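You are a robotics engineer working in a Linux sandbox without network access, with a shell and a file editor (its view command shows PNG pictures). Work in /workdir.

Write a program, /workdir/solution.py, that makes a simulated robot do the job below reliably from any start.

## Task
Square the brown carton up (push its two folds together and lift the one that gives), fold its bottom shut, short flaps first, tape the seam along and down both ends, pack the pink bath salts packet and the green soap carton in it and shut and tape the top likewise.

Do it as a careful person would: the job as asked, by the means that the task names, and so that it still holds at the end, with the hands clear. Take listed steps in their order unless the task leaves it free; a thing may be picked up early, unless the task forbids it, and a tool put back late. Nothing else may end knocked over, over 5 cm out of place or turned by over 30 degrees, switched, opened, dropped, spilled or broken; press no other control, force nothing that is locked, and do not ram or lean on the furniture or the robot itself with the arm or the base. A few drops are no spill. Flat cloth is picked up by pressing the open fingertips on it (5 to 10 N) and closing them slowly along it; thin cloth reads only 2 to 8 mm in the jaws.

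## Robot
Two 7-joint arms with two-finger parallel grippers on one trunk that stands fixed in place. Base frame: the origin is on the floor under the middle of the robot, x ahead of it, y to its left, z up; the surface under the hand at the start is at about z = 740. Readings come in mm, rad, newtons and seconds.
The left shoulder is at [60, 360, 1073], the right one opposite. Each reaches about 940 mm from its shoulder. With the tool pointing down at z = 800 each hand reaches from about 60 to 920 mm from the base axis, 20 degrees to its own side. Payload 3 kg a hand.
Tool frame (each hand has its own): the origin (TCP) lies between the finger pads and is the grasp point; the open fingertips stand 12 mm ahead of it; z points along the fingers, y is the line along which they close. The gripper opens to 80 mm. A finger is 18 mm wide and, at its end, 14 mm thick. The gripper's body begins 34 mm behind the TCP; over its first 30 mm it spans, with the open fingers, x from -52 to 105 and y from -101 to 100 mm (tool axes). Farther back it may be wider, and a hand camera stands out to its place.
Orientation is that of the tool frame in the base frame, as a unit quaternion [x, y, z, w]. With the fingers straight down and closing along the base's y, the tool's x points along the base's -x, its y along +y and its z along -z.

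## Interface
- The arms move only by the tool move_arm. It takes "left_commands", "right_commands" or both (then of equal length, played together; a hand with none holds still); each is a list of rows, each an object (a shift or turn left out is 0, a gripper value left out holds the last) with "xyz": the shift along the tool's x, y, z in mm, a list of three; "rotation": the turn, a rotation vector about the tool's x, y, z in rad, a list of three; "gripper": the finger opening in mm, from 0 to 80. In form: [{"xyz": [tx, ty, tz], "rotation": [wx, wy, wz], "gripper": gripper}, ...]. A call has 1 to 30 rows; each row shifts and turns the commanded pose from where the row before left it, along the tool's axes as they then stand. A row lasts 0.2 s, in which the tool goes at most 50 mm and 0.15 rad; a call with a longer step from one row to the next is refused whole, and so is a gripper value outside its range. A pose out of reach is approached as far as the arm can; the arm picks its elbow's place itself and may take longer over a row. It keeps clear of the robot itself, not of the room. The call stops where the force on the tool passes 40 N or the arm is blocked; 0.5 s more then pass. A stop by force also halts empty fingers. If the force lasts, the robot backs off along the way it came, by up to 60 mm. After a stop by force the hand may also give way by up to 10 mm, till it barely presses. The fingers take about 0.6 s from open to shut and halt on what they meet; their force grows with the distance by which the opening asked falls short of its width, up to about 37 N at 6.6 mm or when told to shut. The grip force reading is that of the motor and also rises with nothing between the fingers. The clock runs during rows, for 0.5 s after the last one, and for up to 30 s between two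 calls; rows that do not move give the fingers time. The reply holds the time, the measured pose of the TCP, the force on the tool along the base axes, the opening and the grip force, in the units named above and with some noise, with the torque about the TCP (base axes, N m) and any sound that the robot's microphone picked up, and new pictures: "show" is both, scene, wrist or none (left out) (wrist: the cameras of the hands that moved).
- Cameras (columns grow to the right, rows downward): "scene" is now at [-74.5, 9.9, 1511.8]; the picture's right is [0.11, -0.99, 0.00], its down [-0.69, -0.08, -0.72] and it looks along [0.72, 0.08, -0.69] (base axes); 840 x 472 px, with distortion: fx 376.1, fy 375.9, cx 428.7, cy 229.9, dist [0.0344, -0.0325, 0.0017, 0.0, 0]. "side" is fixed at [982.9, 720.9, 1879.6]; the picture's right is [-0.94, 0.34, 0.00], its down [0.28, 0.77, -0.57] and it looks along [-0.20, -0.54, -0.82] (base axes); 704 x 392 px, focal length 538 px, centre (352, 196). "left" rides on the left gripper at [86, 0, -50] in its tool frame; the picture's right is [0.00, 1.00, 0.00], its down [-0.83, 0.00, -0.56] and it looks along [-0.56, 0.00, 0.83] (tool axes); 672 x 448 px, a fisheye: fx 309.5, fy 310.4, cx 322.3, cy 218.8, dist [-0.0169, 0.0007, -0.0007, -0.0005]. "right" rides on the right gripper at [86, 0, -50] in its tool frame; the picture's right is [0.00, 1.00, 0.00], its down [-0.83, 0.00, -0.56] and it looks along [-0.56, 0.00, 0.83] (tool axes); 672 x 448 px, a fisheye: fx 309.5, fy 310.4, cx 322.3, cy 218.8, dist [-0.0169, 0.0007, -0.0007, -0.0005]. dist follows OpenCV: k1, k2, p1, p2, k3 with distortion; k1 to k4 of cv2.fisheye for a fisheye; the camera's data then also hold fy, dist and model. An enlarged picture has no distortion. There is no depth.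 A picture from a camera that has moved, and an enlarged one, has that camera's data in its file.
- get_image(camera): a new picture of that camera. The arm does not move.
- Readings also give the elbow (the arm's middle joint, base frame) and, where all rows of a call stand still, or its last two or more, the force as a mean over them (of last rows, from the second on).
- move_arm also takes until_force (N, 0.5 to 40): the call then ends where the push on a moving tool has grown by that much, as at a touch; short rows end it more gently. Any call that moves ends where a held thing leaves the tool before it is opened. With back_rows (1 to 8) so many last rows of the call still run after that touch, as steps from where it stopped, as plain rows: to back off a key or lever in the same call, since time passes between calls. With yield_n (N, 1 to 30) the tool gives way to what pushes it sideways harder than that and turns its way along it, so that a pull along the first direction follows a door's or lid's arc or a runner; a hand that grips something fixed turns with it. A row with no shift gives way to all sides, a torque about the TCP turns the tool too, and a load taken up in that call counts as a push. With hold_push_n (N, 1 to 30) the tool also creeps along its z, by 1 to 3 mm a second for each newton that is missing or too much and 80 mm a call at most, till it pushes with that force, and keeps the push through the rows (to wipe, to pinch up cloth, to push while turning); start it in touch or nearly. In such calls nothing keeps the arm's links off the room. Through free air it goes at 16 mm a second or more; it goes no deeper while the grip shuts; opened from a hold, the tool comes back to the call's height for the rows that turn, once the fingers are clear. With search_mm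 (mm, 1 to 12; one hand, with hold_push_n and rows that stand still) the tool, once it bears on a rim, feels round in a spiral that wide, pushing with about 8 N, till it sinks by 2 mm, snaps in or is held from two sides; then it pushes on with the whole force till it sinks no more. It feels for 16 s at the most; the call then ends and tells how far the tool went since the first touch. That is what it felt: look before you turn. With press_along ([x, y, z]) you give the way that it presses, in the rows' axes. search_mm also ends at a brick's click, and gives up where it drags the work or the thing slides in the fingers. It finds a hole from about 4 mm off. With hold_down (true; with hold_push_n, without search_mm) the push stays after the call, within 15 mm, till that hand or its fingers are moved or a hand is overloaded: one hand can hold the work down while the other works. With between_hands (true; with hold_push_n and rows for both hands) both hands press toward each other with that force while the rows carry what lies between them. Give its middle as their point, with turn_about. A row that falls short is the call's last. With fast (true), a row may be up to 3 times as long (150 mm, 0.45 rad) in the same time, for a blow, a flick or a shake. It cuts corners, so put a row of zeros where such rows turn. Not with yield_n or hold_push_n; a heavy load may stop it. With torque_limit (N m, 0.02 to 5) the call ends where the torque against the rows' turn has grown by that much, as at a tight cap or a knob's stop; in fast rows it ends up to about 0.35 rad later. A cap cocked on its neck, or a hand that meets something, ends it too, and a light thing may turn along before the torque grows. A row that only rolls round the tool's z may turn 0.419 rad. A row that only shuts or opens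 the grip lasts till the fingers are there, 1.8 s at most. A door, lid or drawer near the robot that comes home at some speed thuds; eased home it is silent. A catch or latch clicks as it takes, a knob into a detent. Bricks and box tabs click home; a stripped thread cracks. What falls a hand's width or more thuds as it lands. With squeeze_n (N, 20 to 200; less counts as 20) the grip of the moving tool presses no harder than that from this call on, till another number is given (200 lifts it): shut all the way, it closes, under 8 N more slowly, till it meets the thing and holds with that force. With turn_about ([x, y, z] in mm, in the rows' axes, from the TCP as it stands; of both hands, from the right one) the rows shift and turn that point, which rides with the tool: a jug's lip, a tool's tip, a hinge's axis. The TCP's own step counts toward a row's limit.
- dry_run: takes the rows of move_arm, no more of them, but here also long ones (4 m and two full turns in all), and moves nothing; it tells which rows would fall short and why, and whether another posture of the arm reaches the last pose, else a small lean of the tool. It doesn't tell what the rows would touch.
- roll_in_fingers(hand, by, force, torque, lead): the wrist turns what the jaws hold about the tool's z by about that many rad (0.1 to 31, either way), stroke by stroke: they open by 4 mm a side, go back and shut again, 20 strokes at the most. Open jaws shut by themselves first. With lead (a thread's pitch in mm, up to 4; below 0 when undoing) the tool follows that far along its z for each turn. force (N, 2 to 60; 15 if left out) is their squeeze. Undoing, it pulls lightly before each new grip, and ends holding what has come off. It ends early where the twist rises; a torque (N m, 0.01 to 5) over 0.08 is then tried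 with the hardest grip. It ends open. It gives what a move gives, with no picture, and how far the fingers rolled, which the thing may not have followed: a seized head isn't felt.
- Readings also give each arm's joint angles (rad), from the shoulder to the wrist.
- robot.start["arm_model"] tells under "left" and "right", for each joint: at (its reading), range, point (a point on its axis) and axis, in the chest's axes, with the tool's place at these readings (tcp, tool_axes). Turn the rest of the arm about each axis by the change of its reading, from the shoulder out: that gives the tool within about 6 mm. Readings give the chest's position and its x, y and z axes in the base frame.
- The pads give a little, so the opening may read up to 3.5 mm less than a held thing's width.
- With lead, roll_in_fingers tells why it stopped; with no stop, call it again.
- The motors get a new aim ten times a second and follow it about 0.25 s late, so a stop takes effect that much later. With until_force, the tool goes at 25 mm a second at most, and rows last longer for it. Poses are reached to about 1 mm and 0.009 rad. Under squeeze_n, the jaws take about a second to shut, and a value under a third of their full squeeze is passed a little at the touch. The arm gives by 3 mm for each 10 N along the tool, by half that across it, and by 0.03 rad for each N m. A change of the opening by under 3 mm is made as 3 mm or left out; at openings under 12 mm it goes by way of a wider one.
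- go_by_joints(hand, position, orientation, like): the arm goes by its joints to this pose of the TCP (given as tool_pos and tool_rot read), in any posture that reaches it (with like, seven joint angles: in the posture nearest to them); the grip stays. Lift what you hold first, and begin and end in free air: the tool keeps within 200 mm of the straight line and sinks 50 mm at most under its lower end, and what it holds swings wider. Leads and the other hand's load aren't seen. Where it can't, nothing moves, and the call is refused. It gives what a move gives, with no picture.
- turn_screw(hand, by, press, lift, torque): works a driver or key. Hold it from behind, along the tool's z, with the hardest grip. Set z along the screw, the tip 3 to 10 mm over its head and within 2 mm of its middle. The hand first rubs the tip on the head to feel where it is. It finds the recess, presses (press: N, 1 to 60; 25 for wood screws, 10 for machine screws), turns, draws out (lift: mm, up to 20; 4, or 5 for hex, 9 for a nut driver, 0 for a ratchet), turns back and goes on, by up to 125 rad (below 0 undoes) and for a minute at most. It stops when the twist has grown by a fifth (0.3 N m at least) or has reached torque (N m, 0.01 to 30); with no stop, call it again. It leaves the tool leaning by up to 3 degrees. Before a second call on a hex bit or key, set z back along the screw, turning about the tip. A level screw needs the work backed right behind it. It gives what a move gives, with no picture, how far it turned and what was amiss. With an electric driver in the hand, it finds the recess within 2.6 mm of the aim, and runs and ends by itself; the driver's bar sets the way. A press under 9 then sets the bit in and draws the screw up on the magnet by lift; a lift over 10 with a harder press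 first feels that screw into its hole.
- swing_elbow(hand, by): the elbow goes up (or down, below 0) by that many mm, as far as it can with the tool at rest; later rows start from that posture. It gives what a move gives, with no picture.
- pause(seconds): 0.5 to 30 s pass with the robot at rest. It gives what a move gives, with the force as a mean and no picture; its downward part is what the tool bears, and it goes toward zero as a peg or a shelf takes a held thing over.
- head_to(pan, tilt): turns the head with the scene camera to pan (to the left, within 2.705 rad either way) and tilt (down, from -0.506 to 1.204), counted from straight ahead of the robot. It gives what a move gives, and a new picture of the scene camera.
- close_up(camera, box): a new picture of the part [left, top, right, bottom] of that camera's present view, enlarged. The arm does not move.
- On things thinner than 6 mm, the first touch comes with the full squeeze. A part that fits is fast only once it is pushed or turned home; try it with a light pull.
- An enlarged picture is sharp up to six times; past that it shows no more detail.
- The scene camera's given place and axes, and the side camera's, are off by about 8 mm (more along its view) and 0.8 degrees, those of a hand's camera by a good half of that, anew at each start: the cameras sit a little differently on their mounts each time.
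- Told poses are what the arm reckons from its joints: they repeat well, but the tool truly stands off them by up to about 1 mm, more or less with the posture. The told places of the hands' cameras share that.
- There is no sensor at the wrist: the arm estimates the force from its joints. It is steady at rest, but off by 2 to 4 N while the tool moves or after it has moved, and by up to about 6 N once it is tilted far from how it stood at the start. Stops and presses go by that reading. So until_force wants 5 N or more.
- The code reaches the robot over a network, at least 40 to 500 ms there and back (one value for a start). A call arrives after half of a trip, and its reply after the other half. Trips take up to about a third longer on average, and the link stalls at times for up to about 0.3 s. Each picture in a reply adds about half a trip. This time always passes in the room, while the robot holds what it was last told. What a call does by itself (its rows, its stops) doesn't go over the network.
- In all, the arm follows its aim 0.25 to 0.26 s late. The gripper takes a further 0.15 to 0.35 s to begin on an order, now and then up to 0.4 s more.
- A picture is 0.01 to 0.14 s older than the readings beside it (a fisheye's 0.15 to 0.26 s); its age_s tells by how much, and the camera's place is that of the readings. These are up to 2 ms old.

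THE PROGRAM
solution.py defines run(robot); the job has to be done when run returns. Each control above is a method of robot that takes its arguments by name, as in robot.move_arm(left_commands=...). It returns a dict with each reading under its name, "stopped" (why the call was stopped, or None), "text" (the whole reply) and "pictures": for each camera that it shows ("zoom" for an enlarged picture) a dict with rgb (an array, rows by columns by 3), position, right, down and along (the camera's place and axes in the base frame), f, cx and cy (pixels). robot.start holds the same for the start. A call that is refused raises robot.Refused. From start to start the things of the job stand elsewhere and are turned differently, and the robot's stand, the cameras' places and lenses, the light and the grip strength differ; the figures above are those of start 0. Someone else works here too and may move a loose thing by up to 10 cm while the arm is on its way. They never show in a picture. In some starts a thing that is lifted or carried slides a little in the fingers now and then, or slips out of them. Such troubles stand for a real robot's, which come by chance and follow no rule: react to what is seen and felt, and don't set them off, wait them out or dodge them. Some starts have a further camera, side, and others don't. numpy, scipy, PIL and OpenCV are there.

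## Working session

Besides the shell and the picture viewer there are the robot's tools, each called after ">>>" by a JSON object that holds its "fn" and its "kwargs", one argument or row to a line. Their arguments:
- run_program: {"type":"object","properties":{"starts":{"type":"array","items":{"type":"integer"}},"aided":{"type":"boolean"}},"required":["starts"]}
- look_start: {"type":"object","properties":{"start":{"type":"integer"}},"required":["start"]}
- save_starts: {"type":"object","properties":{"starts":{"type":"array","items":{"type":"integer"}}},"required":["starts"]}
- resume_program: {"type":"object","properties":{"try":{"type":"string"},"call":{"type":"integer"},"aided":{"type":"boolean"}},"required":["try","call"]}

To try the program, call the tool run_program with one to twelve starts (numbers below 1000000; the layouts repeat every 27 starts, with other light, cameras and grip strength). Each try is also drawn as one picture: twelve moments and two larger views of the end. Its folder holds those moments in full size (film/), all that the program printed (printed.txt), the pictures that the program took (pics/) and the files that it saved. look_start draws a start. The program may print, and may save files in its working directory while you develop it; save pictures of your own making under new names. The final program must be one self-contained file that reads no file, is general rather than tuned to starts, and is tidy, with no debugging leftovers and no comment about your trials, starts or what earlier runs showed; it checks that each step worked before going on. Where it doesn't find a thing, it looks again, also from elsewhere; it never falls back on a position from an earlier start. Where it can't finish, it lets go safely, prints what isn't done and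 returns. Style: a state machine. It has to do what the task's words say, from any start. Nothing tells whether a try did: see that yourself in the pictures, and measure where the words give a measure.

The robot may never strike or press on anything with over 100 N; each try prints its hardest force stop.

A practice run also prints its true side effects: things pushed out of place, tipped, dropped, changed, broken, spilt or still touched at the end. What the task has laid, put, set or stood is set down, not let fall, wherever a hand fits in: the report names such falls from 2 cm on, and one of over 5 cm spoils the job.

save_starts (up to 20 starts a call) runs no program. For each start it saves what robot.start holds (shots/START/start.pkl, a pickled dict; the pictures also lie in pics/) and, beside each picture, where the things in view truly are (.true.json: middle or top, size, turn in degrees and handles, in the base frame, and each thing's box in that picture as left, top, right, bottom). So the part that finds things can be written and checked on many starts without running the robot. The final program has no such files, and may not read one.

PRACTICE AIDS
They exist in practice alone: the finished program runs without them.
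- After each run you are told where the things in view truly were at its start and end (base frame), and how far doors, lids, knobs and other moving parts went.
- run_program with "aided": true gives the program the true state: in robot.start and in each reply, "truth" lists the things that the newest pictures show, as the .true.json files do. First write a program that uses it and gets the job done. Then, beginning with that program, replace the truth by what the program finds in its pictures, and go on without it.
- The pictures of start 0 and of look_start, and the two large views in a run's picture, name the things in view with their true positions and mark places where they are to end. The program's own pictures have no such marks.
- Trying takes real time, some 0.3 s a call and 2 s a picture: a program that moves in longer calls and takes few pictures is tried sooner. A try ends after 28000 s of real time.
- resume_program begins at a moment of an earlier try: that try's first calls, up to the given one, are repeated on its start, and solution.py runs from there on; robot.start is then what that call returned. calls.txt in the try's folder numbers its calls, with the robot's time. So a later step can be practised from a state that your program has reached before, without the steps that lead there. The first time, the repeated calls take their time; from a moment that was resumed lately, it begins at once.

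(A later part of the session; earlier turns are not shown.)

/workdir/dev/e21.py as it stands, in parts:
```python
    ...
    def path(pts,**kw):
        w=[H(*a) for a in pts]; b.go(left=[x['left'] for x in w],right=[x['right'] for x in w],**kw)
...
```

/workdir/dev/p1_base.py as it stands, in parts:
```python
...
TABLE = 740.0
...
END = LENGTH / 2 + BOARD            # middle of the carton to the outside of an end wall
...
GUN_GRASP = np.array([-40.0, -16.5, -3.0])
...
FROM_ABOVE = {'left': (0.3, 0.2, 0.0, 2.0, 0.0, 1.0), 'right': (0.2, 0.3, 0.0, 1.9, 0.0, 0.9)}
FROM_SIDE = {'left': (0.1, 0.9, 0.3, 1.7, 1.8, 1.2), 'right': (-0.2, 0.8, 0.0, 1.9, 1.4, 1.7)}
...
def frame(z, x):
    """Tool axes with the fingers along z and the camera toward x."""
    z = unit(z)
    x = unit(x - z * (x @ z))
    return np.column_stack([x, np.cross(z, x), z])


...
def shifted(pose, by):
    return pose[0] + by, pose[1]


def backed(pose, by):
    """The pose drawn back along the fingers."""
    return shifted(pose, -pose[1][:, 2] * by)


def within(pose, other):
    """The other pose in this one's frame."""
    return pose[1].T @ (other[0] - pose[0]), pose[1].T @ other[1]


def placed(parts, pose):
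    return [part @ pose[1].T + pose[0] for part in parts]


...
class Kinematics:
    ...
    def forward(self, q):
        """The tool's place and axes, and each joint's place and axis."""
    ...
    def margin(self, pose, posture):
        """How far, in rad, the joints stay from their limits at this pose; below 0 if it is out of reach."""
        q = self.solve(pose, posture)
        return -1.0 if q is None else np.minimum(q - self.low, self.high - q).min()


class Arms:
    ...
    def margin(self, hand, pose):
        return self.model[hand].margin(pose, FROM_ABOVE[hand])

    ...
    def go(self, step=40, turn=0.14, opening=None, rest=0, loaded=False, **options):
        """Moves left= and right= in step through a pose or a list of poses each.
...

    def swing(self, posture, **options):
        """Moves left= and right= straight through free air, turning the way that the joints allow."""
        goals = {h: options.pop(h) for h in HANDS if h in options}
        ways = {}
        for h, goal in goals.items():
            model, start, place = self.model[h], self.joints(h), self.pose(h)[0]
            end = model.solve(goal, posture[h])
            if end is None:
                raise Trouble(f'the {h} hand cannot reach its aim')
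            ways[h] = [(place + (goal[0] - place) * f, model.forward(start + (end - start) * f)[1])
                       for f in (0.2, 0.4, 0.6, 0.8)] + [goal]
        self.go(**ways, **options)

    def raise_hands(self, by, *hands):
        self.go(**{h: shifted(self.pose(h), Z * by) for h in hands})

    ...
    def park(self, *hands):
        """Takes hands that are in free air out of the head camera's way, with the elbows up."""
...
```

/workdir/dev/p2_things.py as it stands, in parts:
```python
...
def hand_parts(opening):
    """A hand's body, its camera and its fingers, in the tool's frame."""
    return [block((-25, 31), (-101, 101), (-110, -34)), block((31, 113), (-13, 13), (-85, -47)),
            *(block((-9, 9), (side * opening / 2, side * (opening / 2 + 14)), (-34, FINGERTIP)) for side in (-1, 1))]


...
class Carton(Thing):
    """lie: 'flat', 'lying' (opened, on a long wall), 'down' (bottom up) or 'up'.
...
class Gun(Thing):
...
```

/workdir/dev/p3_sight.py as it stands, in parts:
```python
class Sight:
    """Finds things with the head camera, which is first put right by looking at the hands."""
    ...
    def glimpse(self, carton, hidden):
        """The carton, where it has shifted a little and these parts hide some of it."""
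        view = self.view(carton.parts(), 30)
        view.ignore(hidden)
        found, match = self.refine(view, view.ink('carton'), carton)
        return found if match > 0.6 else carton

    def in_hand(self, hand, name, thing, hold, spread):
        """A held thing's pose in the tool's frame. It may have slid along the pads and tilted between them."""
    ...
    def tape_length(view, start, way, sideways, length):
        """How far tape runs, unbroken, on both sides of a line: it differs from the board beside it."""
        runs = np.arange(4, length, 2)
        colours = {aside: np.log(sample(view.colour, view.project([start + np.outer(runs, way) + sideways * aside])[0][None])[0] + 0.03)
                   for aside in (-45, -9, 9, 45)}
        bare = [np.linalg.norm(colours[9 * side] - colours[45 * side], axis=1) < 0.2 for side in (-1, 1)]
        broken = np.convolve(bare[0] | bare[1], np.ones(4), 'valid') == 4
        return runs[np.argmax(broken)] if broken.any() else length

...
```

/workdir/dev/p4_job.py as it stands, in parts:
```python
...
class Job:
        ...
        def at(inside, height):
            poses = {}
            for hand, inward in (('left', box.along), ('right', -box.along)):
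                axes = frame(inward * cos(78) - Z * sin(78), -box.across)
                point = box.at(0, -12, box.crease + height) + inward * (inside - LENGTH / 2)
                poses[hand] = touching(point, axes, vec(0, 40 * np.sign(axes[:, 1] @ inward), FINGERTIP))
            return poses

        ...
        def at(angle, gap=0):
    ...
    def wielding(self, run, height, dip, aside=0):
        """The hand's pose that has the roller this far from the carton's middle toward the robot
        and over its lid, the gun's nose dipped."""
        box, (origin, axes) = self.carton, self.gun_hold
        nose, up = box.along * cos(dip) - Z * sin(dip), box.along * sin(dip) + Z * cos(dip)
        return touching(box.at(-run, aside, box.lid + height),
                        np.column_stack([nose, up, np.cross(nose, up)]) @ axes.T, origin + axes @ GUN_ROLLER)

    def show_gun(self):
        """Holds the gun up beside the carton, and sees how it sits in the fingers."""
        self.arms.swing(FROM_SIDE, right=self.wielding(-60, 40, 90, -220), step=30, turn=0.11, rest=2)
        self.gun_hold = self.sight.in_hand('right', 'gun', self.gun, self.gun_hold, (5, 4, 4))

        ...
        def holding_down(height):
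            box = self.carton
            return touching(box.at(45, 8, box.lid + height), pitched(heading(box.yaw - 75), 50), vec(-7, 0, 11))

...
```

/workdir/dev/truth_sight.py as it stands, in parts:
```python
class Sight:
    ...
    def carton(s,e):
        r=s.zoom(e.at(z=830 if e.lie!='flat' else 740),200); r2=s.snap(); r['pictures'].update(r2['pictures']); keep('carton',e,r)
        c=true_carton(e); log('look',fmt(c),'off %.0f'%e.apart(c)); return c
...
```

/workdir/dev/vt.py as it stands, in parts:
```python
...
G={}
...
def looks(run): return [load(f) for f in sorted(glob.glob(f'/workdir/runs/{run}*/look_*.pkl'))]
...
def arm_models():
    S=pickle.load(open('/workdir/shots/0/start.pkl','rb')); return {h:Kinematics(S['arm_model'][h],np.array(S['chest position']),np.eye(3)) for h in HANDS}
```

```bash
cd /workdir/dev; sed -n 330,620p p4_job.py; cat build.py dbg.py vt.py
```

```text
        """Bends two opposite flaps outward, with a hand inside each."""
        arms, box = self.arms, self.carton

        def at(bent, height=0):
            poses = {}
            for hand, inward in (('left', toward), ('right', -toward)):
                point = box.at(z=box.crease + height) - inward * reach + (Z * cos(bent) - inward * sin(bent)) * (flap - 23)
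                poses[hand] = touching(point, pitched(inward, 68, camera_up=False), vec(8, 0, 10))
            return poses

        arms.swing(FROM_ABOVE, **at(0, 130), opening=0)
        arms.follow([at(-22, 50), at(-22)], step=20)
        arms.follow([at(a) for a in (0, angle / 3, 2 * angle / 3, angle)], step=8, rest=1)
        arms.follow([at(angle / 2), at(0), at(0, 130)], step=20, loaded=True)
        arms.park()

    # ---- taping

    def take_gun(self):
        """Takes the gun by its handle; the other way round, to lay it right first, if it lies awkwardly."""
        arms = self.arms
        self.gun = self.sight.find('gun', self.gun)
        place, axes = self.gun.pose
        usual, reverse = ((place + axes @ GUN_GRASP, frame(-Z, axes[:, 0] * side)) for side in (-1, 1))
        pose = usual if arms.margin('right', usual) > 0.15 else reverse
        arms.swing(FROM_ABOVE, right=backed(pose, 200), opening=55)
        arms.go(right=backed(pose, 50))
        arms.go(right=pose, step=15, rest=1, until_force=14)
        if not 19 < arms.grip('right', 0) < 25:
            raise Trouble('the fingers did not close on the handle')
        self.gun_hold = within(pose, self.gun.pose)
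        arms.go(right=backed(pose, 30), step=8, loaded=True)
        arms.go(right=backed(pose, 170), step=20, loaded=True)
        return 'tape' if pose is usual and self.carton.lie not in self.sealed else 'return_gun'

    def wielding(self, run, height, dip, aside=0):
        """The hand's pose that has the roller this far from the carton's middle toward the robot
        and over its lid, the gun's nose dipped."""
        box, (origin, axes) = self.carton, self.gun_hold
        nose, up = box.along * cos(dip) - Z * sin(dip), box.along * sin(dip) + Z * cos(dip)
        return touching(box.at(-run, aside, box.lid + height),
                        np.column_stack([nose, up, np.cross(nose, up)]) @ axes.T, origin + axes @ GUN_ROLLER)

    def show_gun(self):
        """Holds the gun up beside the carton, and sees how it sits in the fingers."""
        self.arms.swing(FROM_SIDE, right=self.wielding(-60, 40, 90, -220), step=30, turn=0.11, rest=2)
        self.gun_hold = self.sight.in_hand('right', 'gun', self.gun, self.gun_hold, (5, 4, 4))

    def tape(self):
        """Runs the roller up the far end, along the seam and down the near end, and cuts there."""
        arms, gun, wall = self.arms, self.wielding, END + ROLLER_RADIUS

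        def holding_shut(height):
            box = self.carton
            return touching(box.at(-25, 0, box.lid + height), pitched(box.along, 76, camera_up=False), vec(6, 0, 12))

        def holding_down(height):
            box = self.carton
            return touching(box.at(45, 8, box.lid + height), pitched(heading(box.yaw - 75), 50), vec(-7, 0, 11))

        grasped = self.gun_hold
        self.show_gun()
        slide, tilt = within(grasped, self.gun_hold)
        if np.linalg.norm(slide) > 12 or Rotation.from_matrix(tilt).magnitude() > np.radians(6):
            raise Trouble('the gun has slid in the fingers')
        box = self.check((self.carton.lie,))
        arms.swing(FROM_ABOVE, left=holding_shut(130), opening=56)
        arms.go(left=holding_shut(55))
        arms.go(left=holding_shut(-7), step=8, rest=1)
        arms.go(right=[gun(-wall - 22, 40, 90, -130), gun(-wall - 22, -20, 90), gun(-wall - 18, -62, 90)], step=25, rest=1)
        arms.go(right=gun(10 - wall, -62, 90), step=5, rest=2)
        arms.go(right=gun(10 - wall, -12, 90), step=5, loaded=True)
        arms.go(right=[gun(run, height, 90) for run, height in ((8 - wall, 0), (9 - wall, 7.5), (14 - wall, 10.5), (-90, 9), (-65, 9))],
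                step=5, rest=1, loaded=True)
        arms.go(left=[shifted(holding_shut(65), -box.along * 35), shifted(holding_shut(120), box.across * 200 - box.along * 40)])
        arms.go(right=gun(-20, 9.5, 90), step=10, rest=1, loaded=True)
        hand = arms.pose('right')
        box = self.carton = self.sight.glimpse(
            replace(box, long=(90, 90), short=(90, 90)),
            placed(placed(self.gun.shape, self.gun_hold) + hand_parts(22), hand))
        arms.go(right=[gun(40, 9, 45), gun(85, 7, 5)], step=10, turn=0.1, rest=1, loaded=True)
        arms.swing(FROM_ABOVE, left=holding_down(55), opening=40)
        arms.go(left=holding_down(15))
        arms.go(left=holding_down(-4), step=5, rest=1)
        arms.go(right=[gun(*p) for p in ((102, 7, 5), (112, 5, 5), (wall - 2, -2, 5), (wall - 1.5, -10, 5),
                                         (wall - 2.5, -20, 5), (wall - 4, -40, 8), (wall - 5, -76, 18))],
                step=4, rest=1, loaded=True)
        cutting = END + BLADE @ vec(cos(56), sin(56))
        arms.go(right=[gun(wall + 4, -76, 21), gun(wall + 4, -76, 40), gun(cutting + 4, -76, 56)], step=12, turn=0.1, loaded=True)
        arms.go(right=gun(cutting - 6, -76, 56), step=3, rest=2, loaded=True)
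        arms.go(right=gun(cutting + 35, -68, 56), step=12, loaded=True)
        arms.go(left=[holding_down(40), shifted(holding_down(110), box.across * 100 - box.along * 100)])
        arms.park('left')
        arms.go(right=[gun(cutting + 30, 25, 60, -20), gun(40, 40, 75, -220)], step=30)
        self.show_gun()
        return 'return_gun'

    def return_gun(self):
        arms, (place, axes), (origin, held) = self.arms, self.gun_home.pose, self.gun_hold
        home = touching(place, axes @ held.T, origin)
        arms.swing(FROM_ABOVE, right=shifted(home, Z * 190), step=30, turn=0.11)
        arms.go(right=shifted(home, Z * 25), step=25, rest=1)
        arms.lower('right', home, 20)
        arms.grip('right', 55)
        self.gun_hold, self.gun = None, self.gun_home
        arms.raise_hands(150, 'right')
        arms.park('right')
        return 'check_tape'

    def check_tape(self):
        """Measures the tape, and sees that the gun is back in its place."""
        box = self.check((self.carton.lie,))
        if box.lie not in self.sealed and min(box.long) > 70:
            near, seam, far = self.sight.tape(box)
            print(f'tape: {seam:.0f} mm along the seam, {near:.0f} and {far:.0f} mm down the ends')
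            if seam > LENGTH - 10 and min(near, far) >= self.SHORTEST_LEG:
                self.sealed.add(box.lie)
        self.gun = self.sight.find('gun', self.gun)
        if box.lie not in self.sealed or not self.gun_is_home():
            return 'take_gun'
        return 'turn_over' if box.lie == 'down' else None

    def gun_is_home(self):
        return self.gun_hold is None and self.gun.is_at(self.gun_home, 25, 12) and not self.gun.plate_up

    # ---- packing

    def turn_over(self):
        """Takes the carton by its long walls and turns it the right way up."""
        arms, box = self.arms, self.carton
        spot = Thing(max(self.room.near + 130, self.across_spot.x), self.ahead_spot.y, box.yaw)
        below_middle = 20

        def holding(where, z, roll, pitch, gap):
            edge = -6 if roll < -90 else 6      # the tip's edge that it rocks on when pitched
            point = where.at(z=z) + rot(where.across, roll) @ Z * edge
            return {h: touching(point - inward * (SIDE + gap),
                                rot(np.cross(Z, inward), pitch) @ rot(where.across, roll) @ frame(inward, Z),
                                vec(edge, 0, FINGERTIP))
                    for h, inward in (('left', -where.across), ('right', where.across))}

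        start = box.crease - HEIGHT / 2 - below_middle
        goal = replace(box, lie='up').crease - HEIGHT / 2 + below_middle + 1
        high = TABLE + 185
        arms.swing(FROM_SIDE, **holding(box, start + 200, -135, 0, 80), opening=70)
        arms.follow([holding(box, start + 120, -180, 0, 50), holding(box, start, -180, 13, 25)])
        arms.go(**holding(box, start, -180, 13, -4.5), step=6, rest=2)
        arms.follow([holding(box, start + 25, -180, 13, -4.5), holding(box, high, -180, 0, -4.5)], step=15, loaded=True)
        arms.follow([holding(Thing(box.x + (spot.x - box.x) * f, box.y + (spot.y - box.y) * f, box.yaw), high, -180 + 180 * f, 0, -4.5)
                     for f in np.linspace(0, 1, 7)[1:]], step=20, loaded=True)
        arms.follow([holding(spot, goal + 40, 0, 13, -4.5), holding(spot, goal, 0, 13, -4)], step=12, rest=1, loaded=True)
        arms.go(**holding(spot, goal, 0, 13, 25), step=8, loaded=True)
        arms.go(**holding(spot, goal + 220, 0, 30, 90))
        arms.park()
        self.carton = Carton(spot.x, spot.y, spot.yaw, 'up')
        return 'open_long'

    def open_long(self):
        """Spreads the long flaps, to let the hand in."""
        box = self.bring(self.ahead_spot if self.carton.apart(self.ahead_spot) > 90 else replace(self.carton, yaw=AHEAD))
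        self.spread(-box.across, WIDTH / 2, FLAP, 55)
        if max(self.look(long=(-27, -27)).long) > -15:
            raise Trouble('a long flap did not stay spread')
        return 'open_short'

    def open_short(self):
        box = self.bring(self.across_spot)
        self.spread(box.along, LENGTH / 2, FLAP - BOARD, 28)
        if max(self.look(short=(-10, -10)).short) > 5:
            raise Trouble('a short flap did not stay spread')
        return 'pack'

    def pack(self):
        """Lays the pink packet on the bottom and the green one on it."""
        if not self.packets:
            return 'fold_short'
        arms, name = self.arms, next(iter(self.packets))
        self.bring(self.across_spot)
        packet = self.find_packet(name)
        grasp = self.packing_grasp(name)
        if not grasp:
            self.make_room(name)
            return 'pack'
        self.pick(name, grasp)
        hold = self.sight.in_hand('left', name, packet, self.packet_hold, (8, 1.5, 2))
        if np.linalg.norm(hold[0] - self.packet_hold[0]) > 8:
            raise Trouble(f'the {name} packet is not held by its middle')
        box = self.check(('up',))
        spot = Thing(*box.at(0, 13)[:2], box.yaw + 90)
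        flip = min((0, 180), key=lambda f: self.carrying(spot, TABLE, f)[1][:, 0] @ box.across)
        bottom = TABLE + BOARD + sum(packed.size[2] for packed in self.packed.values()) + (2 if self.packed else 7)
        above = box.crease + FLAP + 15
        arms.raise_hands(above - TABLE - 20, 'left')
        arms.swing(FROM_ABOVE, left=self.carrying(spot, above, flip), step=30, rest=1)
        arms.go(left=self.carrying(spot, bottom + 100, flip), step=20)
        arms.lower('left', self.carrying(spot, bottom, flip), 12)
        arms.grip('left', packet.size[1] + 14)
        arms.go(left=self.carrying(spot, above, flip), step=20)
        self.carried = None
        arms.park('left')
        if not self.note_packed(name):
            raise Trouble(f'the {name} packet is not seen in the carton')
        return 'pack'

    def make_room(self, name):
        """Moves a packet that cannot be packed from where it lies, and if need be the carton first."""
        if not self.any_grasp(name):
            self.bring(replace(self.across_spot, y=self.across_spot.y - 100))
        if not (grasp := self.any_grasp(name)):
            raise Trouble(f'there is no way to take the {name} packet')
        self.pick(name, grasp)
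        self.put_aside()

    def note_packed(self, name):
        if self.carton.lie == 'up' and self.sight.lies_inside(name, self.carton):
            self.packed[name] = self.packets.pop(name)
        return name in self.packed

    # ---- trouble

    def recover(self):
        """Lets go, and takes the job up again from what is then seen."""
        self.let_go()
        if self.failed == 'survey':
            return 'survey'
        box = self.look()
        if box.lie == 'flat':
            return 'clear_space'
        if box.lie == 'lying':
            return 'stand_up' if abs(box.corner - 90) <= 12 else 'square'
        if self.failed == 'pack':
            self.note_packed(next(iter(self.packets)))
        return {'stand_up': 'fold_short', 'fold_long': 'fold_short' if max(box.long) < 30 else 'fold_long',
                'take_gun': 'check_tape', 'tape': 'check_tape', 'return_gun': 'check_tape',
                'turn_over': 'turn_over' if box.lie == 'down' else 'open_long'}.get(self.failed, self.failed)

    def let_go(self):
        """Puts down what the hands still hold, and takes them out of the way."""
        arms = self.arms
        if self.carried and arms.grip('left', 0, squeeze=20) < 10:
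            self.carried = None
        if self.gun_hold and arms.grip('right', 0) < 10:
            self.gun_hold = None
        if self.carried:
            arms.raise_hands(max(0, TABLE + 220 - arms.pose('left')[0][2]), 'left')
            self.put_aside()
        self.draw_back('left')
        if self.gun_hold:
            self.free_gun()
            self.return_gun()
        self.draw_back('right')

    def draw_back(self, hand):
        arms = self.arms
        if not arms.is_parked(hand):
            arms.grip(hand, min(80, arms.opening(hand) + 20))
            place, axes = pose = backed(arms.pose(hand), 40)
            arms.go(**{hand: [pose, (vec(*place[:2], max(place[2], 1060)), axes)]}, step=25)
        arms.park(hand)

    def free_gun(self):
        """Takes the gun off the carton's ends, and up."""
        box, pose = self.carton, self.arms.pose('right')
        roller = placed(placed([GUN_ROLLER], self.gun_hold), pose)[0]
        along, across, _ = (roller - box.at()) @ rot(Z, box.yaw)
        if abs(across) < SIDE + 30 and abs(along) > END - 10:
            pose = shifted(pose, box.along * np.sign(along) * 20)
        self.arms.go(right=[pose, shifted(pose, Z * max(0, box.lid + 70 - roller[2]))], step=20)

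    def give_up(self):
        try:
            self.let_go()
        except Trouble as trouble:
            print(f'letting go: {trouble}')
        steps = {'squaring the carton': self.carton and self.carton.lie in ('down', 'up'),
                 'shutting and taping the bottom': 'down' in self.sealed,
                 **{f'packing the {name} packet': name in self.packed for name in PACKETS},
                 'shutting and taping the top': 'up' in self.sealed,
                 'putting the tape gun back': self.gun is None or self.gun_is_home()}
        print('Not done: ' + ', '.join(step for step, done in steps.items() if not done) + '.')
#!/usr/bin/env python3
# build.py [dev|final] [v=state,state] [r=RUN:CALL] [stop=state] [x=extra.py]
import sys,base64,glob,py_compile
mode=sys.argv[1]; o=dict(a.split('=') for a in sys.argv[2:]); R=lambda f:open('/workdir/dev/'+f).read()
s=R('p1_base.py')+R('p2_things.py')+R('p3a_fit.py')+R('p3_sight.py')+R('p4_job.py')
if mode=='final': s+='\n\ndef run(robot):\n    Job(robot).run()\n'
else:
    s+=R('dbg.py')+(R(o['x']) if 'x' in o else ''); res=None
    if 'r' in o:
        run,c=o['r'].split(':'); res=base64.b64encode(open(glob.glob(f'/workdir/runs/{run}*/**/state_{int(c):03d}.pkl',recursive=True)[0],'rb').read()).decode()
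    s+=f"\nVERBOSE.update({o.get('v','').split(',')!r})\ndef run(robot): dev_run(robot,{res!r},{o.get('stop')!r})\n"
open('/workdir/solution.py','w').write(s); py_compile.compile('/workdir/solution.py',doraise=True)


# ---- dev hooks
import pickle,base64,time,zlib
np.set_printoptions(precision=1,suppress=True,linewidth=200)
TRUTH={}; N=[0,0]; ARMS=[None]; JOB=[None]; PICS=[]; LOG=open('log.txt','w'); VERBOSE=set(); STATE=['']; AIDED=[False]
def log(*a): print('  ',*a,file=LOG,flush=True)
def f0(v): return ','.join('%.0f'%x for x in v)
def fmt(c):
    s='%.0f,%.0f y%.1f'%(c.x,c.y,c.yaw)
    return s+(' %s c%.0f L%s S%s'%(c.lie,c.corner,f0(c.long),f0(c.short)) if isinstance(c,Carton) else ' '+f0(c.size) if isinstance(c,Packet) else ' PLATE UP'*c.plate_up)
def true_carton(e):
    T={n[13:]:t for n,t in TRUTH.items() if n.startswith('brown carton')}
    new=lambda n:n in T and T[n]['n']==N[1]
    if not new(''): return None
    t=T['']; c=vec(*t['centre']); yaw=e.yaw+wrap(t['yaw']-e.yaw,180)
    corner=next((T[n]['now'] if n!='back wall' else 180-T[n]['now'] for n in('left wall','right wall','back wall') if new(n)),90)
    if e.lie=='flat': c=c+heading(t['yaw'])*75; return replace(e,x=c[0],y=c[1],yaw=t['yaw'])
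    if e.lie=='lying': c=c+heading(t['yaw'])*75*cos(corner); return replace(e,x=c[0],y=c[1],yaw=yaw,corner=corner)
    o=next((n for n in('back wall','left wall','right wall','inside') if new(n)),None); w=heading(yaw+90)
    if o is None: return None
    w=w*np.sign((vec(*T[o].get('centre',T[o].get('top')))-c)@w)
    ex=heading(t['yaw']); c=c+w*76.75+ex*75*cos(corner); r=replace(e,x=c[0],y=c[1],yaw=yaw,corner=corner)
    L,S=[-99,-99],[-99,-99]
    for n in('front','back','left','right'):
        k=n+(' bottom flap' if e.lie=='down' else ' top flap')
        if new(k):
            d=vec(*T[k]['centre'])-r.at()
            if n in('front','back'): L[int(d@r.across>0)]=T[k]['now']
            else: S[int(d@r.along>0)]=T[k]['now']
    return replace(r,long=tuple(L),short=tuple(S))
def note(r):
    if r.get('pictures') and 'zoom' not in r['pictures'] and r.get('truth'):
        N[1]+=1; AIDED[0]=True
        for t in r['truth']: TRUTH[t['name']]=dict(t,n=N[1])
_call=Arms.call
def call(self,control,**a):
    r=_call(self,control,**a); N[0]+=1; note(r)
    if control=='go_by_joints': log('rejoint',a['hand'])
    if control=='move_arm':
        F=lambda h:vec(*self.readings[h+'_force']); big=max(np.linalg.norm(F(h)) for h in HANDS)
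        if STATE[0] in VERBOSE or big>22 or r['stopped']:
            log('#%d'%N[0],*[f"{h[0].upper()}{f0(self.pose(h)[0])} F{f0(F(h))} o{self.opening(h):.0f}" for h in HANDS if h+'_commands' in a],(r['stopped'] or '')[:95])
        if STATE[0] in VERBOSE and AIDED[0] and JOB[0].carton:
            note(_call(self,'get_image',camera='scene')); N[0]+=1; t=TRUTH['brown carton']; b=JOB[0].carton; g=TRUTH.get('red tape gun'); ro=''
            if JOB[0].gun_hold: ro='roller '+f0((placed(placed([GUN_ROLLER],JOB[0].gun_hold),self.pose('right'))[0]-b.at(z=b.lid))@rot(Z,b.yaw))+' Fr '+f0(F('right')@rot(Z,b.yaw))
            log('        box',f0(t['centre']),t['yaw'],'' if t['n']==N[1] else 'old',ro)
        for l in r['text'].split('\n'):
            if 'out of reach' in l or 'sound' in l.lower() or 'clear of' in l: log('#%d'%N[0],l[:170])
    return r
Arms.call=call
def pack_view(v): return dict(pic=dict(v.picture,rgb=cv2.imencode('.png',np.ascontiguousarray(v.picture['rgb']))[1].tobytes()),error=v.error,clutter=cv2.imencode('.png',(v.clutter*255).astype(np.uint8))[1].tobytes(),white=v.white)
_vi=View.__init__
def vi(s,picture,white,*a):
    _vi(s,picture,white,*a); s.white=white
    if not np.isscalar(white): PICS.append(s)
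View.__init__=vi
ld=lambda v:globals()[v[1]](**v[2]) if isinstance(v,tuple) and len(v)==3 and isinstance(v[0],str) and v[0]=='@' else {k:ld(x) for k,x in v.items()} if isinstance(v,dict) else v
sv=lambda v:('@',type(v).__name__,vars(v)) if hasattr(v,'__dataclass_fields__') else {k:sv(x) for k,x in v.items()} if isinstance(v,dict) else v
def keep(kind,args,res,true=None):
    pickle.dump(dict(kind=kind,args=[sv(a) for a in args],res=sv(res),true=sv(true),views=[pack_view(v) for v in PICS],readings={k:v for k,v in ARMS[0].readings.items() if k not in('pictures','truth','text')}),open('look_%03d.pkl'%N[0],'wb')); PICS.clear()
Q=[]; _fit=fit
def fit(*a,**k):
    r=_fit(*a,**k); Q.append(r[1]); return r
def hook(name):
    fn=getattr(Sight,name)
    def w(s,*a,**k):
        Q.clear(); r=None
        try:
            r=fn(s,*a,**k); return r
        finally:
            true=None; q='q%.2f'%max(Q) if Q else ''
            if r is None and name!='calibrate': log(name,'FAILED',str(a[:1])[:12],q)
            elif name in('find','glimpse'):
                nm=a[0] if name=='find' else 'carton'; d=''
                if AIDED[0] and name=='glimpse' or AIDED[0] and TRUE[0]:
                    s.arms.call('get_image',camera='scene')
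                    t=next((t for n,t in TRUTH.items() if n.startswith({'gun':'red'}.get(nm,nm)) and t['n']==N[1]),None)
                    true=true_carton(r) if nm=='carton' else t and replace(r,x=t['centre'][0],y=t['centre'][1],yaw=t['yaw'])
                    if true: d='| d %.1f,%.1f,%.1f'%(r.x-true.x,r.y-true.y,wrap(r.yaw-true.yaw,180))+(' '+fmt(true).split(' ',3)[-1] if nm=='carton' and r.lie!='flat' else '')
                log('#%d'%N[0],name,nm,fmt(r),q,'views%d'%len(PICS) if len(PICS)>1 else '',d)
            elif name=='in_hand': log('#%d'%N[0],name,a[1],r[0]-a[3][0],np.degrees(Rotation.from_matrix(r[1]@a[3][1].T).as_rotvec()[1]).round(1),q)
            elif name=='calibrate': log(name,s.error,q)
            else: log('#%d'%N[0],name,r)
            keep(name,a,r,true)
    setattr(Sight,name,w)
TRUE=[True]
for n_ in('find','glimpse','in_hand','calibrate','survey','lies_inside','tape'): hook(n_)
def dev_run(robot,resume=None,stop=None):
    if resume:
        d=pickle.loads(zlib.decompress(base64.b64decode(resume))); robot.start.update({k:v for k,v in d['start'].items() if k not in robot.start})
    job=Job(robot); ARMS[0]=job.arms; JOB[0]=job; note(robot.start); state='survey'
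    if resume:
        vars(job).update(ld(d['job'])); vars(job.sight).update(ld(d['sight'])); state=d['state']; N[0]=d['n']
        job.arms.call('pause',seconds=0.5); job.sight.pan=None; job.sight.turn_head(Sight.PAN)
    def wrapstate(name):
        fn=getattr(job,name)
        def w():
            if name==stop: return None
            STATE[0]=name; print('%s #%d t%.0f'%(name,N[0],job.arms.readings['time']),file=LOG,flush=True)
            open('state_%03d.pkl'%N[0],'wb').write(zlib.compress(pickle.dumps(dict(state=name,n=N[0],job=sv({k:v for k,v in vars(job).items() if k not in('arms','sight') and not callable(v)}),sight=sv({k:v for k,v in vars(job.sight).items() if k not in('arms','head')}),
                start={k:robot.start[k] for k in('arm_model','chest position','chest axes')}))))
            try: return fn()
            except Trouble as t:
                import traceback; print('TROUBLE',t,'#%d'%N[0],[f'{f.name}:{f.lineno}' for f in traceback.extract_tb(t.__traceback__)[1:4]],file=LOG,flush=True); raise
        setattr(job,name,w)
    for n in 'survey clear_space place_flat square stand_up fold_short fold_long take_gun tape return_gun turn_over open_long open_short pack check_tape flip_gun recover'.split():
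        if hasattr(job,n): wrapstate(n)
    job.run(state); print('END #%d t%.0f'%(N[0],job.arms.readings['time']),file=LOG,flush=True)
# offline vision helpers
import pickle,glob,json,numpy as np,cv2,os,zlib
G={}
for f in ('p1_base.py','p2_things.py','p3a_fit.py','p3_sight.py'): exec(open('/workdir/dev/'+f).read(),G)
globals().update({k:v for k,v in G.items() if not k.startswith('__')})
np.set_printoptions(precision=2,suppress=True,linewidth=200)
ld=lambda v:G[v[1]](**v[2]) if isinstance(v,tuple) and len(v)==3 and isinstance(v[0],str) and v[0]=='@' else {k:ld(x) for k,x in v.items()} if isinstance(v,dict) else v
def load(f):
    d=pickle.load(open(f,'rb')); vs=[]
    for p in d['views']:
        v=View(dict(p['pic'],rgb=cv2.imdecode(np.frombuffer(p['pic']['rgb'],np.uint8),1)),p['white'],p['error']); v.clutter=cv2.imdecode(np.frombuffer(p['clutter'],np.uint8),0).astype(np.float32)/255; vs.append(v)
    d.update(views=vs,file=f,args=[ld(a) for a in d['args']],res=ld(d['res']),true=ld(d['true'])); return d
def look(run,n): return load(glob.glob(f'/workdir/runs/{run}*/look_{n:03d}.pkl')[0])
def looks(run): return [load(f) for f in sorted(glob.glob(f'/workdir/runs/{run}*/look_*.pkl'))]
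def state(run,n): return ld(pickle.loads(zlib.decompress(open(glob.glob(f'/workdir/runs/{run}*/state_{n:03d}.pkl')[0],'rb').read())))
def pose(d,h): return vec(*d['readings'][h+'_tool_pos']),Rotation.from_quat(d['readings'][h+'_tool_rot']).as_matrix()
def bgr(v): return np.ascontiguousarray(v.picture['rgb'][...,::-1])
def overlay(view,parts,label='',ink=None):
    im=bgr(view) if ink is None else cv2.cvtColor((ink*255).astype(np.uint8),8)
    o=Outline(view.project(parts),np.zeros(im.shape[:2],np.float32),view.clutter,3)
    for p in o.points(view.project(parts))[o.seen]: cv2.circle(im,tuple(int(round(v*8)) for v in p),4,(255,255,0),-1,cv2.LINE_AA,3)
    cv2.putText(im,label,(3,im.shape[0]-8),0,0.8,(0,0,255),2); return im
def sheet(ims,out,cols,w):
    ims=[cv2.resize(i,(w,int(i.shape[0]*w/i.shape[1])),interpolation=cv2.INTER_AREA) for i in ims]; rows=[]
    for i in range(0,len(ims),cols):
        r=ims[i:i+cols]; h=max(x.shape[0] for x in r); rows.append(np.hstack([np.pad(x,((0,h-x.shape[0]),(0,0),(0,0))) for x in r]+[np.zeros((h,w,3),np.uint8)]*(cols-len(r))))
    cv2.imwrite(out,np.vstack(rows))
def arm_models():
    S=pickle.load(open('/workdir/shots/0/start.pkl','rb')); return {h:Kinematics(S['arm_model'][h],np.array(S['chest position']),np.eye(3)) for h in HANDS}
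```

```bash
cd /workdir/runs; ls; ls 046_start1 | head -50; cat 046_start1/log.txt | tail -60; cat 046_start1/printed.txt | tail; nproc
```

```text
003_start0
004_start3
005_start3
006_start3
007_start2
008_start2
009_start2
010_start2
011_start2
012_start2
013_start2
014_start2
015_start2
016_start2
017_start2
018_start2
019_start2
020_start2
021_start2
022_start2
023_start2
024_start2
025_start2
026_start2
027_start2
028_start2
029_start2
030_start2
031_start2
032_start2
033_start2
034_start2
035_start2
036_start2
037_start2
038_start2
039_start2
040_start2
041_start2
042_start2
043_start2
044_start0
044_start1
044_start8
045_start1
046_start1
calls.txt
film
film.png
log.txt
look_137.pkl
look_139.pkl
look_159.pkl
look_186.pkl
look_194.pkl
look_200.pkl
look_202.pkl
look_204.pkl
look_216.pkl
look_218.pkl
look_224.pkl
look_226.pkl
look_228.pkl
look_239.pkl
look_241.pkl
look_261.pkl
look_288.pkl
look_297.pkl
look_303.pkl
look_305.pkl
look_307.pkl
look_316.pkl
look_318.pkl
look_338.pkl
look_365.pkl
look_373.pkl
look_380.pkl
look_382.pkl
look_384.pkl
look_393.pkl
look_395.pkl
look_415.pkl
look_443.pkl
look_451.pkl
look_457.pkl
look_459.pkl
look_461.pkl
look_470.pkl
look_472.pkl
look_492.pkl
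look_522.pkl
look_524.pkl
look_530.pkl
look_550.pkl
look_571.pkl
look_579.pkl
   #645 tape (np.int64(62), 213.0, np.int64(10))
   #665 find gun 734,-280 y167.6 q0.56 views9 
take_gun #665 t1195
   #686 find gun 735,-280 y167.6 q0.55 views9 
tape #692 t1242
   #693 R774,-296,1035 F2,-2,-6 o22 
           box 701,-147,866 -14.0  roller 250,-98,141 Fr 2,-1,-6
   #695 R770,-319,1140 F1,-3,-6 o22 
           box 701,-147,866 -14.0  roller 61,-221,40 Fr 2,-2,-6
   #697 in_hand gun [ 4.  -0.  -0.2] 0.1 q0.64
   #700 find carton 721,-73 y-13.6 down c89 L90,87 S90,90 q0.83  | d 0.5,-0.5,0.4 c89 L90,90 S90,90
   #701 L697,-68,1060 F-3,-1,0 o56 
           box 701,-147,866 -14.0  roller 71,-231,44 Fr 2,-2,-6
   #703 L699,-69,986 F-1,0,4 o56 
           box 701,-147,866 -14.0  roller 71,-230,44 Fr -0,-1,-7
   #705 L701,-69,933 F-4,-1,12 o56 
           box 701,-148,866 -14.0  roller 70,-231,45 Fr 1,-1,-7
   #707 R891,-111,1034 F1,-3,-6 o22 
           box 701,-147,866 -14.0  roller 139,-0,-62 Fr 2,-3,-6
   #709 R864,-105,1034 F7,-3,-7 o22 
           box 700,-147,866 -14.0  roller 117,-0,-63 Fr 7,-1,-7
   #711 R864,-105,1084 F6,-3,-7 o22 
           box 700,-147,866 -14.0  roller 116,-0,-13 Fr 7,-2,-7
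   #713 R818,-93,1107 F2,-3,0 o22 
           box 700,-147,866 -14.0  roller 63,1,11 Fr 3,-2,0
   #715 L708,135,1046 F-1,-1,-1 o56 
           box 700,-147,866 -14.0  roller 63,1,11 Fr 2,-3,2
   #717 R774,-83,1107 F3,-2,3 o22 
           box 700,-147,866 -14.0  roller 18,1,11 Fr 3,-2,3
   #720 glimpse carton 721,-74 y-13.4 down c89 L90,90 S90,90 q0.82  | d 0.7,-0.7,0.6 c89 L90,90 S90,90
   #721 R593,-40,1080 F2,-4,-1 o22 
           box 700,-148,866 -14.0  roller -36,0,8 Fr 3,-3,-1
   #723 R469,-10,977 F2,-3,-4 o22 
           box 700,-148,866 -14.0  roller -85,-0,9 Fr 2,-3,-4
   #725 L766,-73,988 F-1,-0,3 o40 
           box 700,-148,866 -14.0  roller -85,-0,9 Fr 2,-2,-4
   #727 L766,-75,946 F-2,-1,3 o40 
           box 700,-148,866 -14.0  roller -85,-0,9 Fr 2,-2,-4
   #729 L766,-75,934 F-3,1,8 o40 
           box 700,-148,866 -14.0  roller -86,-0,9 Fr 2,-2,-4
   #731 R454,-6,931 F-3,-2,-6 o22 
           box 701,-149,866 -14.0  roller -120,1,-80 Fr -2,-2,-6
   #733 R526,-23,1011 F-8,-0,-3 o22 
           box 703,-149,866 -13.0  roller -133,0,-75 Fr -8,-2,-3
   #735 R535,-24,1011 F-9,-1,-1 o22 
           box 713,-151,866 -13.0  roller -123,1,-75 Fr -9,-3,-1
   #737 R499,-17,1017 F2,-3,-7 o22 
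           box 713,-151,866 -13.0  roller -159,1,-68 Fr 3,-3,-7
   #739 L691,45,1038 F-3,-1,2 o40 
           box 711,-151,866 -13.0  roller -159,0,-68 Fr 1,-3,-7
   #741 L402,432,1101 F-1,-2,2 o40 
           box 711,-151,866 -13.0  roller -159,0,-68 Fr 1,-2,-6
   #743 R618,-272,1137 F0,-3,-7 o22 
           box 711,-151,866 -13.0  roller -41,-219,38 Fr 1,-2,-7
   #745 R762,-307,1136 F2,-3,-8 o22 
           box 711,-151,866 -13.0  roller 60,-221,40 Fr 3,-2,-8
   #747 in_hand gun [1.9 0.  0.4] -0.5 q0.63
return_gun #747 t1337
   rejoint right
END #754 t1358
tape: 213 mm along the seam, 62 and 10 mm down the ends
tape: 213 mm along the seam, 62 and 4 mm down the ends
tape: 213 mm along the seam, 62 and 12 mm down the ends
tape: the arm was stopped: stopped in row 13 (right hand): the held thing left the tool; the commanded pose is now the measured one
tape: 213 mm along the seam, 62 and 12 mm down the ends
take_gun: the arm was stopped: stopped in row 4 (right hand): the force on the tool passed its limit at 40 N (the readings are from after the stop); the commanded pose is now the measured one
tape: 213 mm along the seam, 62 and 16 mm down the ends
take_gun: the arm was stopped: stopped in row 4 (right hand): the force on the tool passed its limit at 40 N (the readings are from after the stop); the commanded pose is now the measured one
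tape: 213 mm along the seam, 62 and 10 mm down the ends
Not done: shutting and taping the bottom, packing the pink packet, packing the green packet, shutting and taping the top.
2
```

```bash
cd /workdir/dev; python3 - <<'EOF'
import re
def sub(f,a,b,n=1):
    s=open(f).read(); assert s.count(a)==n,(f,a,s.count(a)); open(f,'w').write(s.replace(a,b))
sub('p3_sight.py','''        bare = [np.linalg.norm(colours[9 * side] - colours[45 * side], axis=1) < 0.2 for side in (-1, 1)]
''','''        changes = [(colours[aside] - (colours[-45] + colours[45]) / 2).T for aside in (-9, 9)]
        bare = [(r - g) / 0.05 + np.maximum(b, 0) / 0.3 < 1 for r, g, b in changes]
''')
sub('p3_sight.py','''        return runs[np.argmax(broken)] if broken.any() else length''','''        return float(runs[np.argmax(broken)] if broken.any() else length)''')
sub('p1_base.py','''    def swing(self, posture, **options):
        """Moves left= and right= straight through free air, turning the way that the joints allow."""
''','''    def swing(self, posture, load=(), **options):
        """Moves left= and right= straight through free air, turning the way that the joints allow.

        load: parts, in the tool's frame, that are kept clear of the table on the way.
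        """
''')
sub('p1_base.py','''            ways[h] = [(place + (goal[0] - place) * f, model.forward(start + (end - start) * f)[1])
                       for f in (0.2, 0.4, 0.6, 0.8)] + [goal]
''','''            way = [(place + (goal[0] - place) * f, model.forward(start + (end - start) * f)[1]) for f in (0.2, 0.4, 0.6, 0.8)]
            ways[h] = [shifted(pose, Z * max([0] + [TABLE + 50 - part[:, 2].min() for part in placed(load, pose)]))
                       for pose in way] + [goal]
''')
sub('p4_job.py','''        arms.go(right=backed(pose, 30), step=8, loaded=True)
        arms.go(right=backed(pose, 170), step=20, loaded=True)
        return 'tape' if pose is usual and self.carton.lie not in self.sealed else 'return_gun'
''','''        arms.go(right=backed(pose, 50), step=8, loaded=True)
        return 'tape' if pose is usual and self.carton.lie not in self.sealed else 'return_gun'

    def gun_and_hand(self):
        return placed(self.gun.shape, self.gun_hold) + hand_parts(22)
''')
sub('p4_job.py','''    def show_gun(self):
        """Holds the gun up beside the carton, and sees how it sits in the fingers."""
        self.arms.swing(FROM_SIDE, right=self.wielding(-60, 40, 90, -220), step=30, turn=0.11, rest=2)
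        self.gun_hold = self.sight.in_hand('right', 'gun', self.gun, self.gun_hold, (5, 4, 4))

''','')
sub('p4_job.py','''        grasped = self.gun_hold
        self.show_gun()
''','''        grasped, low = self.gun_hold, TABLE + 60 - self.carton.lid
        arms.swing(FROM_SIDE, self.gun_and_hand(), right=gun(-50, low, 70, -210), step=30, turn=0.11, rest=2)
        self.gun_hold = self.sight.in_hand('right', 'gun', self.gun, grasped, (5, 4, 4))
''')
sub('p4_job.py','''        arms.go(right=[gun(-wall - 22, 40, 90, -130), gun(-wall - 22, -20, 90), gun(-wall - 18, -62, 90)], step=25, rest=1)
        arms.go(right=gun(10 - wall, -62, 90), step=5, rest=2)
        arms.go(right=gun(10 - wall, -12, 90), step=5, loaded=True)
''','''        arms.go(right=[gun(-wall - 22, -62, 90, -125), gun(-wall - 20, -62, 90)], step=25, rest=1)
        arms.go(right=gun(12 - wall, -62, 90), step=5, rest=2)
        arms.go(right=gun(12 - wall, -14, 90), step=5, loaded=True)
''')
sub('p4_job.py','''        hand = arms.pose('right')
        box = self.carton = self.sight.glimpse(
            replace(box, long=(90, 90), short=(90, 90)),
            placed(placed(self.gun.shape, self.gun_hold) + hand_parts(22), hand))
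''','''        box = self.carton = self.sight.glimpse(replace(box, long=(90, 90), short=(90, 90)),
                                               placed(self.gun_and_hand(), arms.pose('right')))
''')
sub('p4_job.py','(wall - 5, -76, 18))],','(wall - 5, -69, 15))],')
sub('p4_job.py','''gun(wall + 4, -76, 21), gun(wall + 4, -76, 40), gun(cutting + 4, -76, 56)]''','''gun(wall + 4, -68, 18), gun(wall + 4, -67, 40), gun(cutting + 4, -67, 56)]''')
sub('p4_job.py','gun(cutting - 6, -76, 56)','gun(cutting - 6, -67, 56)')
sub('p4_job.py','''        arms.go(right=gun(cutting + 35, -68, 56), step=12, loaded=True)
        arms.go(left=[holding_down(40), shifted(holding_down(110), box.across * 100 - box.along * 100)])
        arms.park('left')
        arms.go(right=[gun(cutting + 30, 25, 60, -20), gun(40, 40, 75, -220)], step=30)
        self.show_gun()
        return 'return_gun'
''','''        arms.go(right=gun(cutting + 25, -60, 56), step=12, loaded=True)
        arms.go(right=[gun(cutting + 25, -55, 56, -125), gun(0, low, 56, -210)], step=30)
        arms.go(left=[holding_down(40), shifted(holding_down(110), box.across * 100 - box.along * 100)])
        return 'return_gun'
''')
sub('p4_job.py','''        arms.swing(FROM_ABOVE, right=shifted(home, Z * 190), step=30, turn=0.11)
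''','''        arms.swing(FROM_ABOVE, self.gun_and_hand(), right=shifted(home, Z * 55), step=30, turn=0.11)
''')
sub('p4_job.py','''        arms.raise_hands(150, 'right')
        arms.park('right')
        return 'check_tape'
''','''        arms.raise_hands(150, 'right')
        arms.park()
        return 'check_tape'
''')
EOF
cat > /tmp/t.py <<'EOF'
import sys; sys.path.insert(0,'/workdir/dev')
from vt import *
exec(open('/workdir/dev/p4_job.py').read(),G)
M=arm_models()
J=G['Job'].__new__(G['Job'])
g=Gun(700,-500,0); pose=(g.pose[0]+g.pose[1]@GUN_GRASP,frame(-Z,-g.along)); J.gun=g; J.gun_hold=within(pose,g.pose)
wall=END+12
for lie in('down','up'):
  for x in(600,640,680,712):
    for y in(-130,-70):
      J.carton=Carton(x,y,-20,lie); low=TABLE+60-J.carton.lid
      print(lie,x,y,[round(M['right'].margin(J.wielding(*p),FROM_SIDE['right']),2) for p in((-50,low,70,-210),(-wall-22,-62,90,-125),(-wall-20,-62,90),(85,7,5),(wall,-69,15),(148,-60,56),(148,-55,56,-125),(0,low,56,-210))])
# tape measure on old looks
S=Sight.__new__(Sight)
for run in('045','046'):
  for d in looks(run):
    if d['kind']=='tape':
      box=d['args'][0]; head,hand=d['views'][-2:]
      near, far = box.at(-END, z=box.lid), box.at(END, z=box.lid)
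      print(d['file'][-25:],S.tape_length(head, near, -Z, box.across, 90),S.tape_length(head, near, box.along, box.across, 2*END-4),S.tape_length(hand, far, -Z, box.across, 90))
EOF
python3 /tmp/t.py
```

```text
down 600 -130 [np.float64(0.62), np.float64(1.16), np.float64(1.09), np.float64(0.1), np.float64(0.1), np.float64(0.16), -1.0, np.float64(0.35)]
down 600 -70 [np.float64(0.57), np.float64(1.12), np.float64(1.03), np.float64(0.22), np.float64(0.19), np.float64(0.27), -1.0, np.float64(0.3)]
down 640 -130 [np.float64(0.74), np.float64(1.14), np.float64(1.06), np.float64(0.2), np.float64(0.2), np.float64(0.27), np.float64(0.03), np.float64(0.46)]
down 640 -70 [np.float64(0.69), np.float64(1.14), np.float64(1.05), np.float64(0.31), np.float64(0.28), np.float64(0.37), np.float64(0.07), np.float64(0.42)]
down 680 -130 [np.float64(0.87), np.float64(1.03), np.float64(0.93), np.float64(0.31), np.float64(0.3), np.float64(0.38), np.float64(0.15), np.float64(0.58)]
down 680 -70 [np.float64(0.82), np.float64(1.06), np.float64(0.92), np.float64(0.4), np.float64(0.36), np.float64(0.48), np.float64(0.19), np.float64(0.53)]
down 712 -130 [np.float64(0.97), np.float64(0.93), np.float64(0.81), np.float64(0.4), np.float64(0.39), np.float64(0.47), np.float64(0.25), np.float64(0.67)]
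down 712 -70 [np.float64(0.93), np.float64(0.96), np.float64(0.8), np.float64(0.45), np.float64(0.42), np.float64(0.55), np.float64(0.28), np.float64(0.63)]
up 600 -130 [np.float64(0.62), np.float64(1.1), np.float64(1.03), np.float64(0.18), np.float64(0.22), np.float64(0.2), -1.0, np.float64(0.35)]
up 600 -70 [np.float64(0.57), np.float64(1.12), np.float64(1.01), np.float64(0.29), np.float64(0.33), np.float64(0.3), -1.0, np.float64(0.3)]
up 640 -130 [np.float64(0.74), np.float64(1.01), np.float64(0.93), np.float64(0.28), np.float64(0.31), np.float64(0.31), np.float64(0.09), np.float64(0.46)]
up 640 -70 [np.float64(0.69), np.float64(1.03), np.float64(0.91), np.float64(0.38), np.float64(0.39), np.float64(0.4), np.float64(0.12), np.float64(0.42)]
up 680 -130 [np.float64(0.87), np.float64(0.9), np.float64(0.8), np.float64(0.38), np.float64(0.4), np.float64(0.42), np.float64(0.21), np.float64(0.58)]
up 680 -70 [np.float64(0.82), np.float64(0.92), np.float64(0.79), np.float64(0.44), np.float64(0.44), np.float64(0.5), np.float64(0.23), np.float64(0.53)]
up 712 -130 [np.float64(0.97), np.float64(0.8), np.float64(0.68), np.float64(0.47), np.float64(0.48), np.float64(0.51), np.float64(0.3), np.float64(0.67)]
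up 712 -70 [np.float64(0.93), np.float64(0.83), np.float64(0.67), np.float64(0.49), np.float64(0.48), np.float64(0.55), np.float64(0.33), np.float64(0.63)]
s/045_start1/look_173.pkl 62.0 213.0 4.0Traceback (most recent call last):
  File "/tmp/t.py", line 18, in <module>
    box=d['args'][0]; head,hand=d['views'][-2:]
                      ^^^^^^^^^
ValueError: not enough values to unpack (expected 2, got 1)
```

```bash
cd /workdir/dev; cat > /tmp/t.py <<'EOF'
import sys; sys.path.insert(0,'/workdir/dev')
from vt import *
exec(open('/workdir/dev/p4_job.py').read(),G)
M=arm_models()
J=G['Job'].__new__(G['Job'])
g=Gun(700,-500,0); pose=(g.pose[0]+g.pose[1]@GUN_GRASP,frame(-Z,-g.along)); J.gun=g; J.gun_hold=within(pose,g.pose)
wall=END+12
for lie in('down','up'):
  for x in(590,640):
    for y in(-130,-70):
      J.carton=Carton(x,y,-20,lie); low=TABLE+60-J.carton.lid
      print(lie,x,y,[float(round(M['right'].margin(J.wielding(*p),FROM_SIDE['right']),2)) for p in((85,7,5),(wall,-69,15),(143,-55,56),(143,-30,75,-60),(135,-30,80,-125),(0,low,70,-210))])
S=Sight.__new__(Sight)
for run in('046',):
  for d in looks(run):
    if d['kind']=='tape':
      box=d['args'][0]; hand=d['views'][-1]
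      near, far = box.at(-END, z=box.lid), box.at(END, z=box.lid)
      print(d['file'][-25:],len(d['views']),S.tape_length(hand, far, -Z, box.across, 90))
EOF
python3 /tmp/t.py
```

```text
down 590 -130 [0.07, 0.08, 0.14, 0.15, 0.13, 0.44]
down 590 -70 [0.19, 0.16, 0.25, 0.21, 0.14, 0.39]
down 640 -130 [0.2, 0.2, 0.28, 0.3, 0.28, 0.58]
down 640 -70 [0.31, 0.28, 0.38, 0.35, 0.29, 0.54]
up 590 -130 [0.16, 0.2, 0.18, 0.16, 0.15, 0.44]
up 590 -70 [0.27, 0.31, 0.28, 0.22, 0.16, 0.39]
up 640 -130 [0.28, 0.31, 0.31, 0.31, 0.3, 0.58]
up 640 -70 [0.38, 0.39, 0.41, 0.37, 0.31, 0.54]
s/046_start1/look_200.pkl 2 70.0
s/046_start1/look_224.pkl 2 70.0
s/046_start1/look_303.pkl 2 70.0
s/046_start1/look_380.pkl 2 70.0
s/046_start1/look_457.pkl 2 70.0
s/046_start1/look_530.pkl 2 70.0
s/046_start1/look_588.pkl 2 70.0
s/046_start1/look_645.pkl 2 70.0
```

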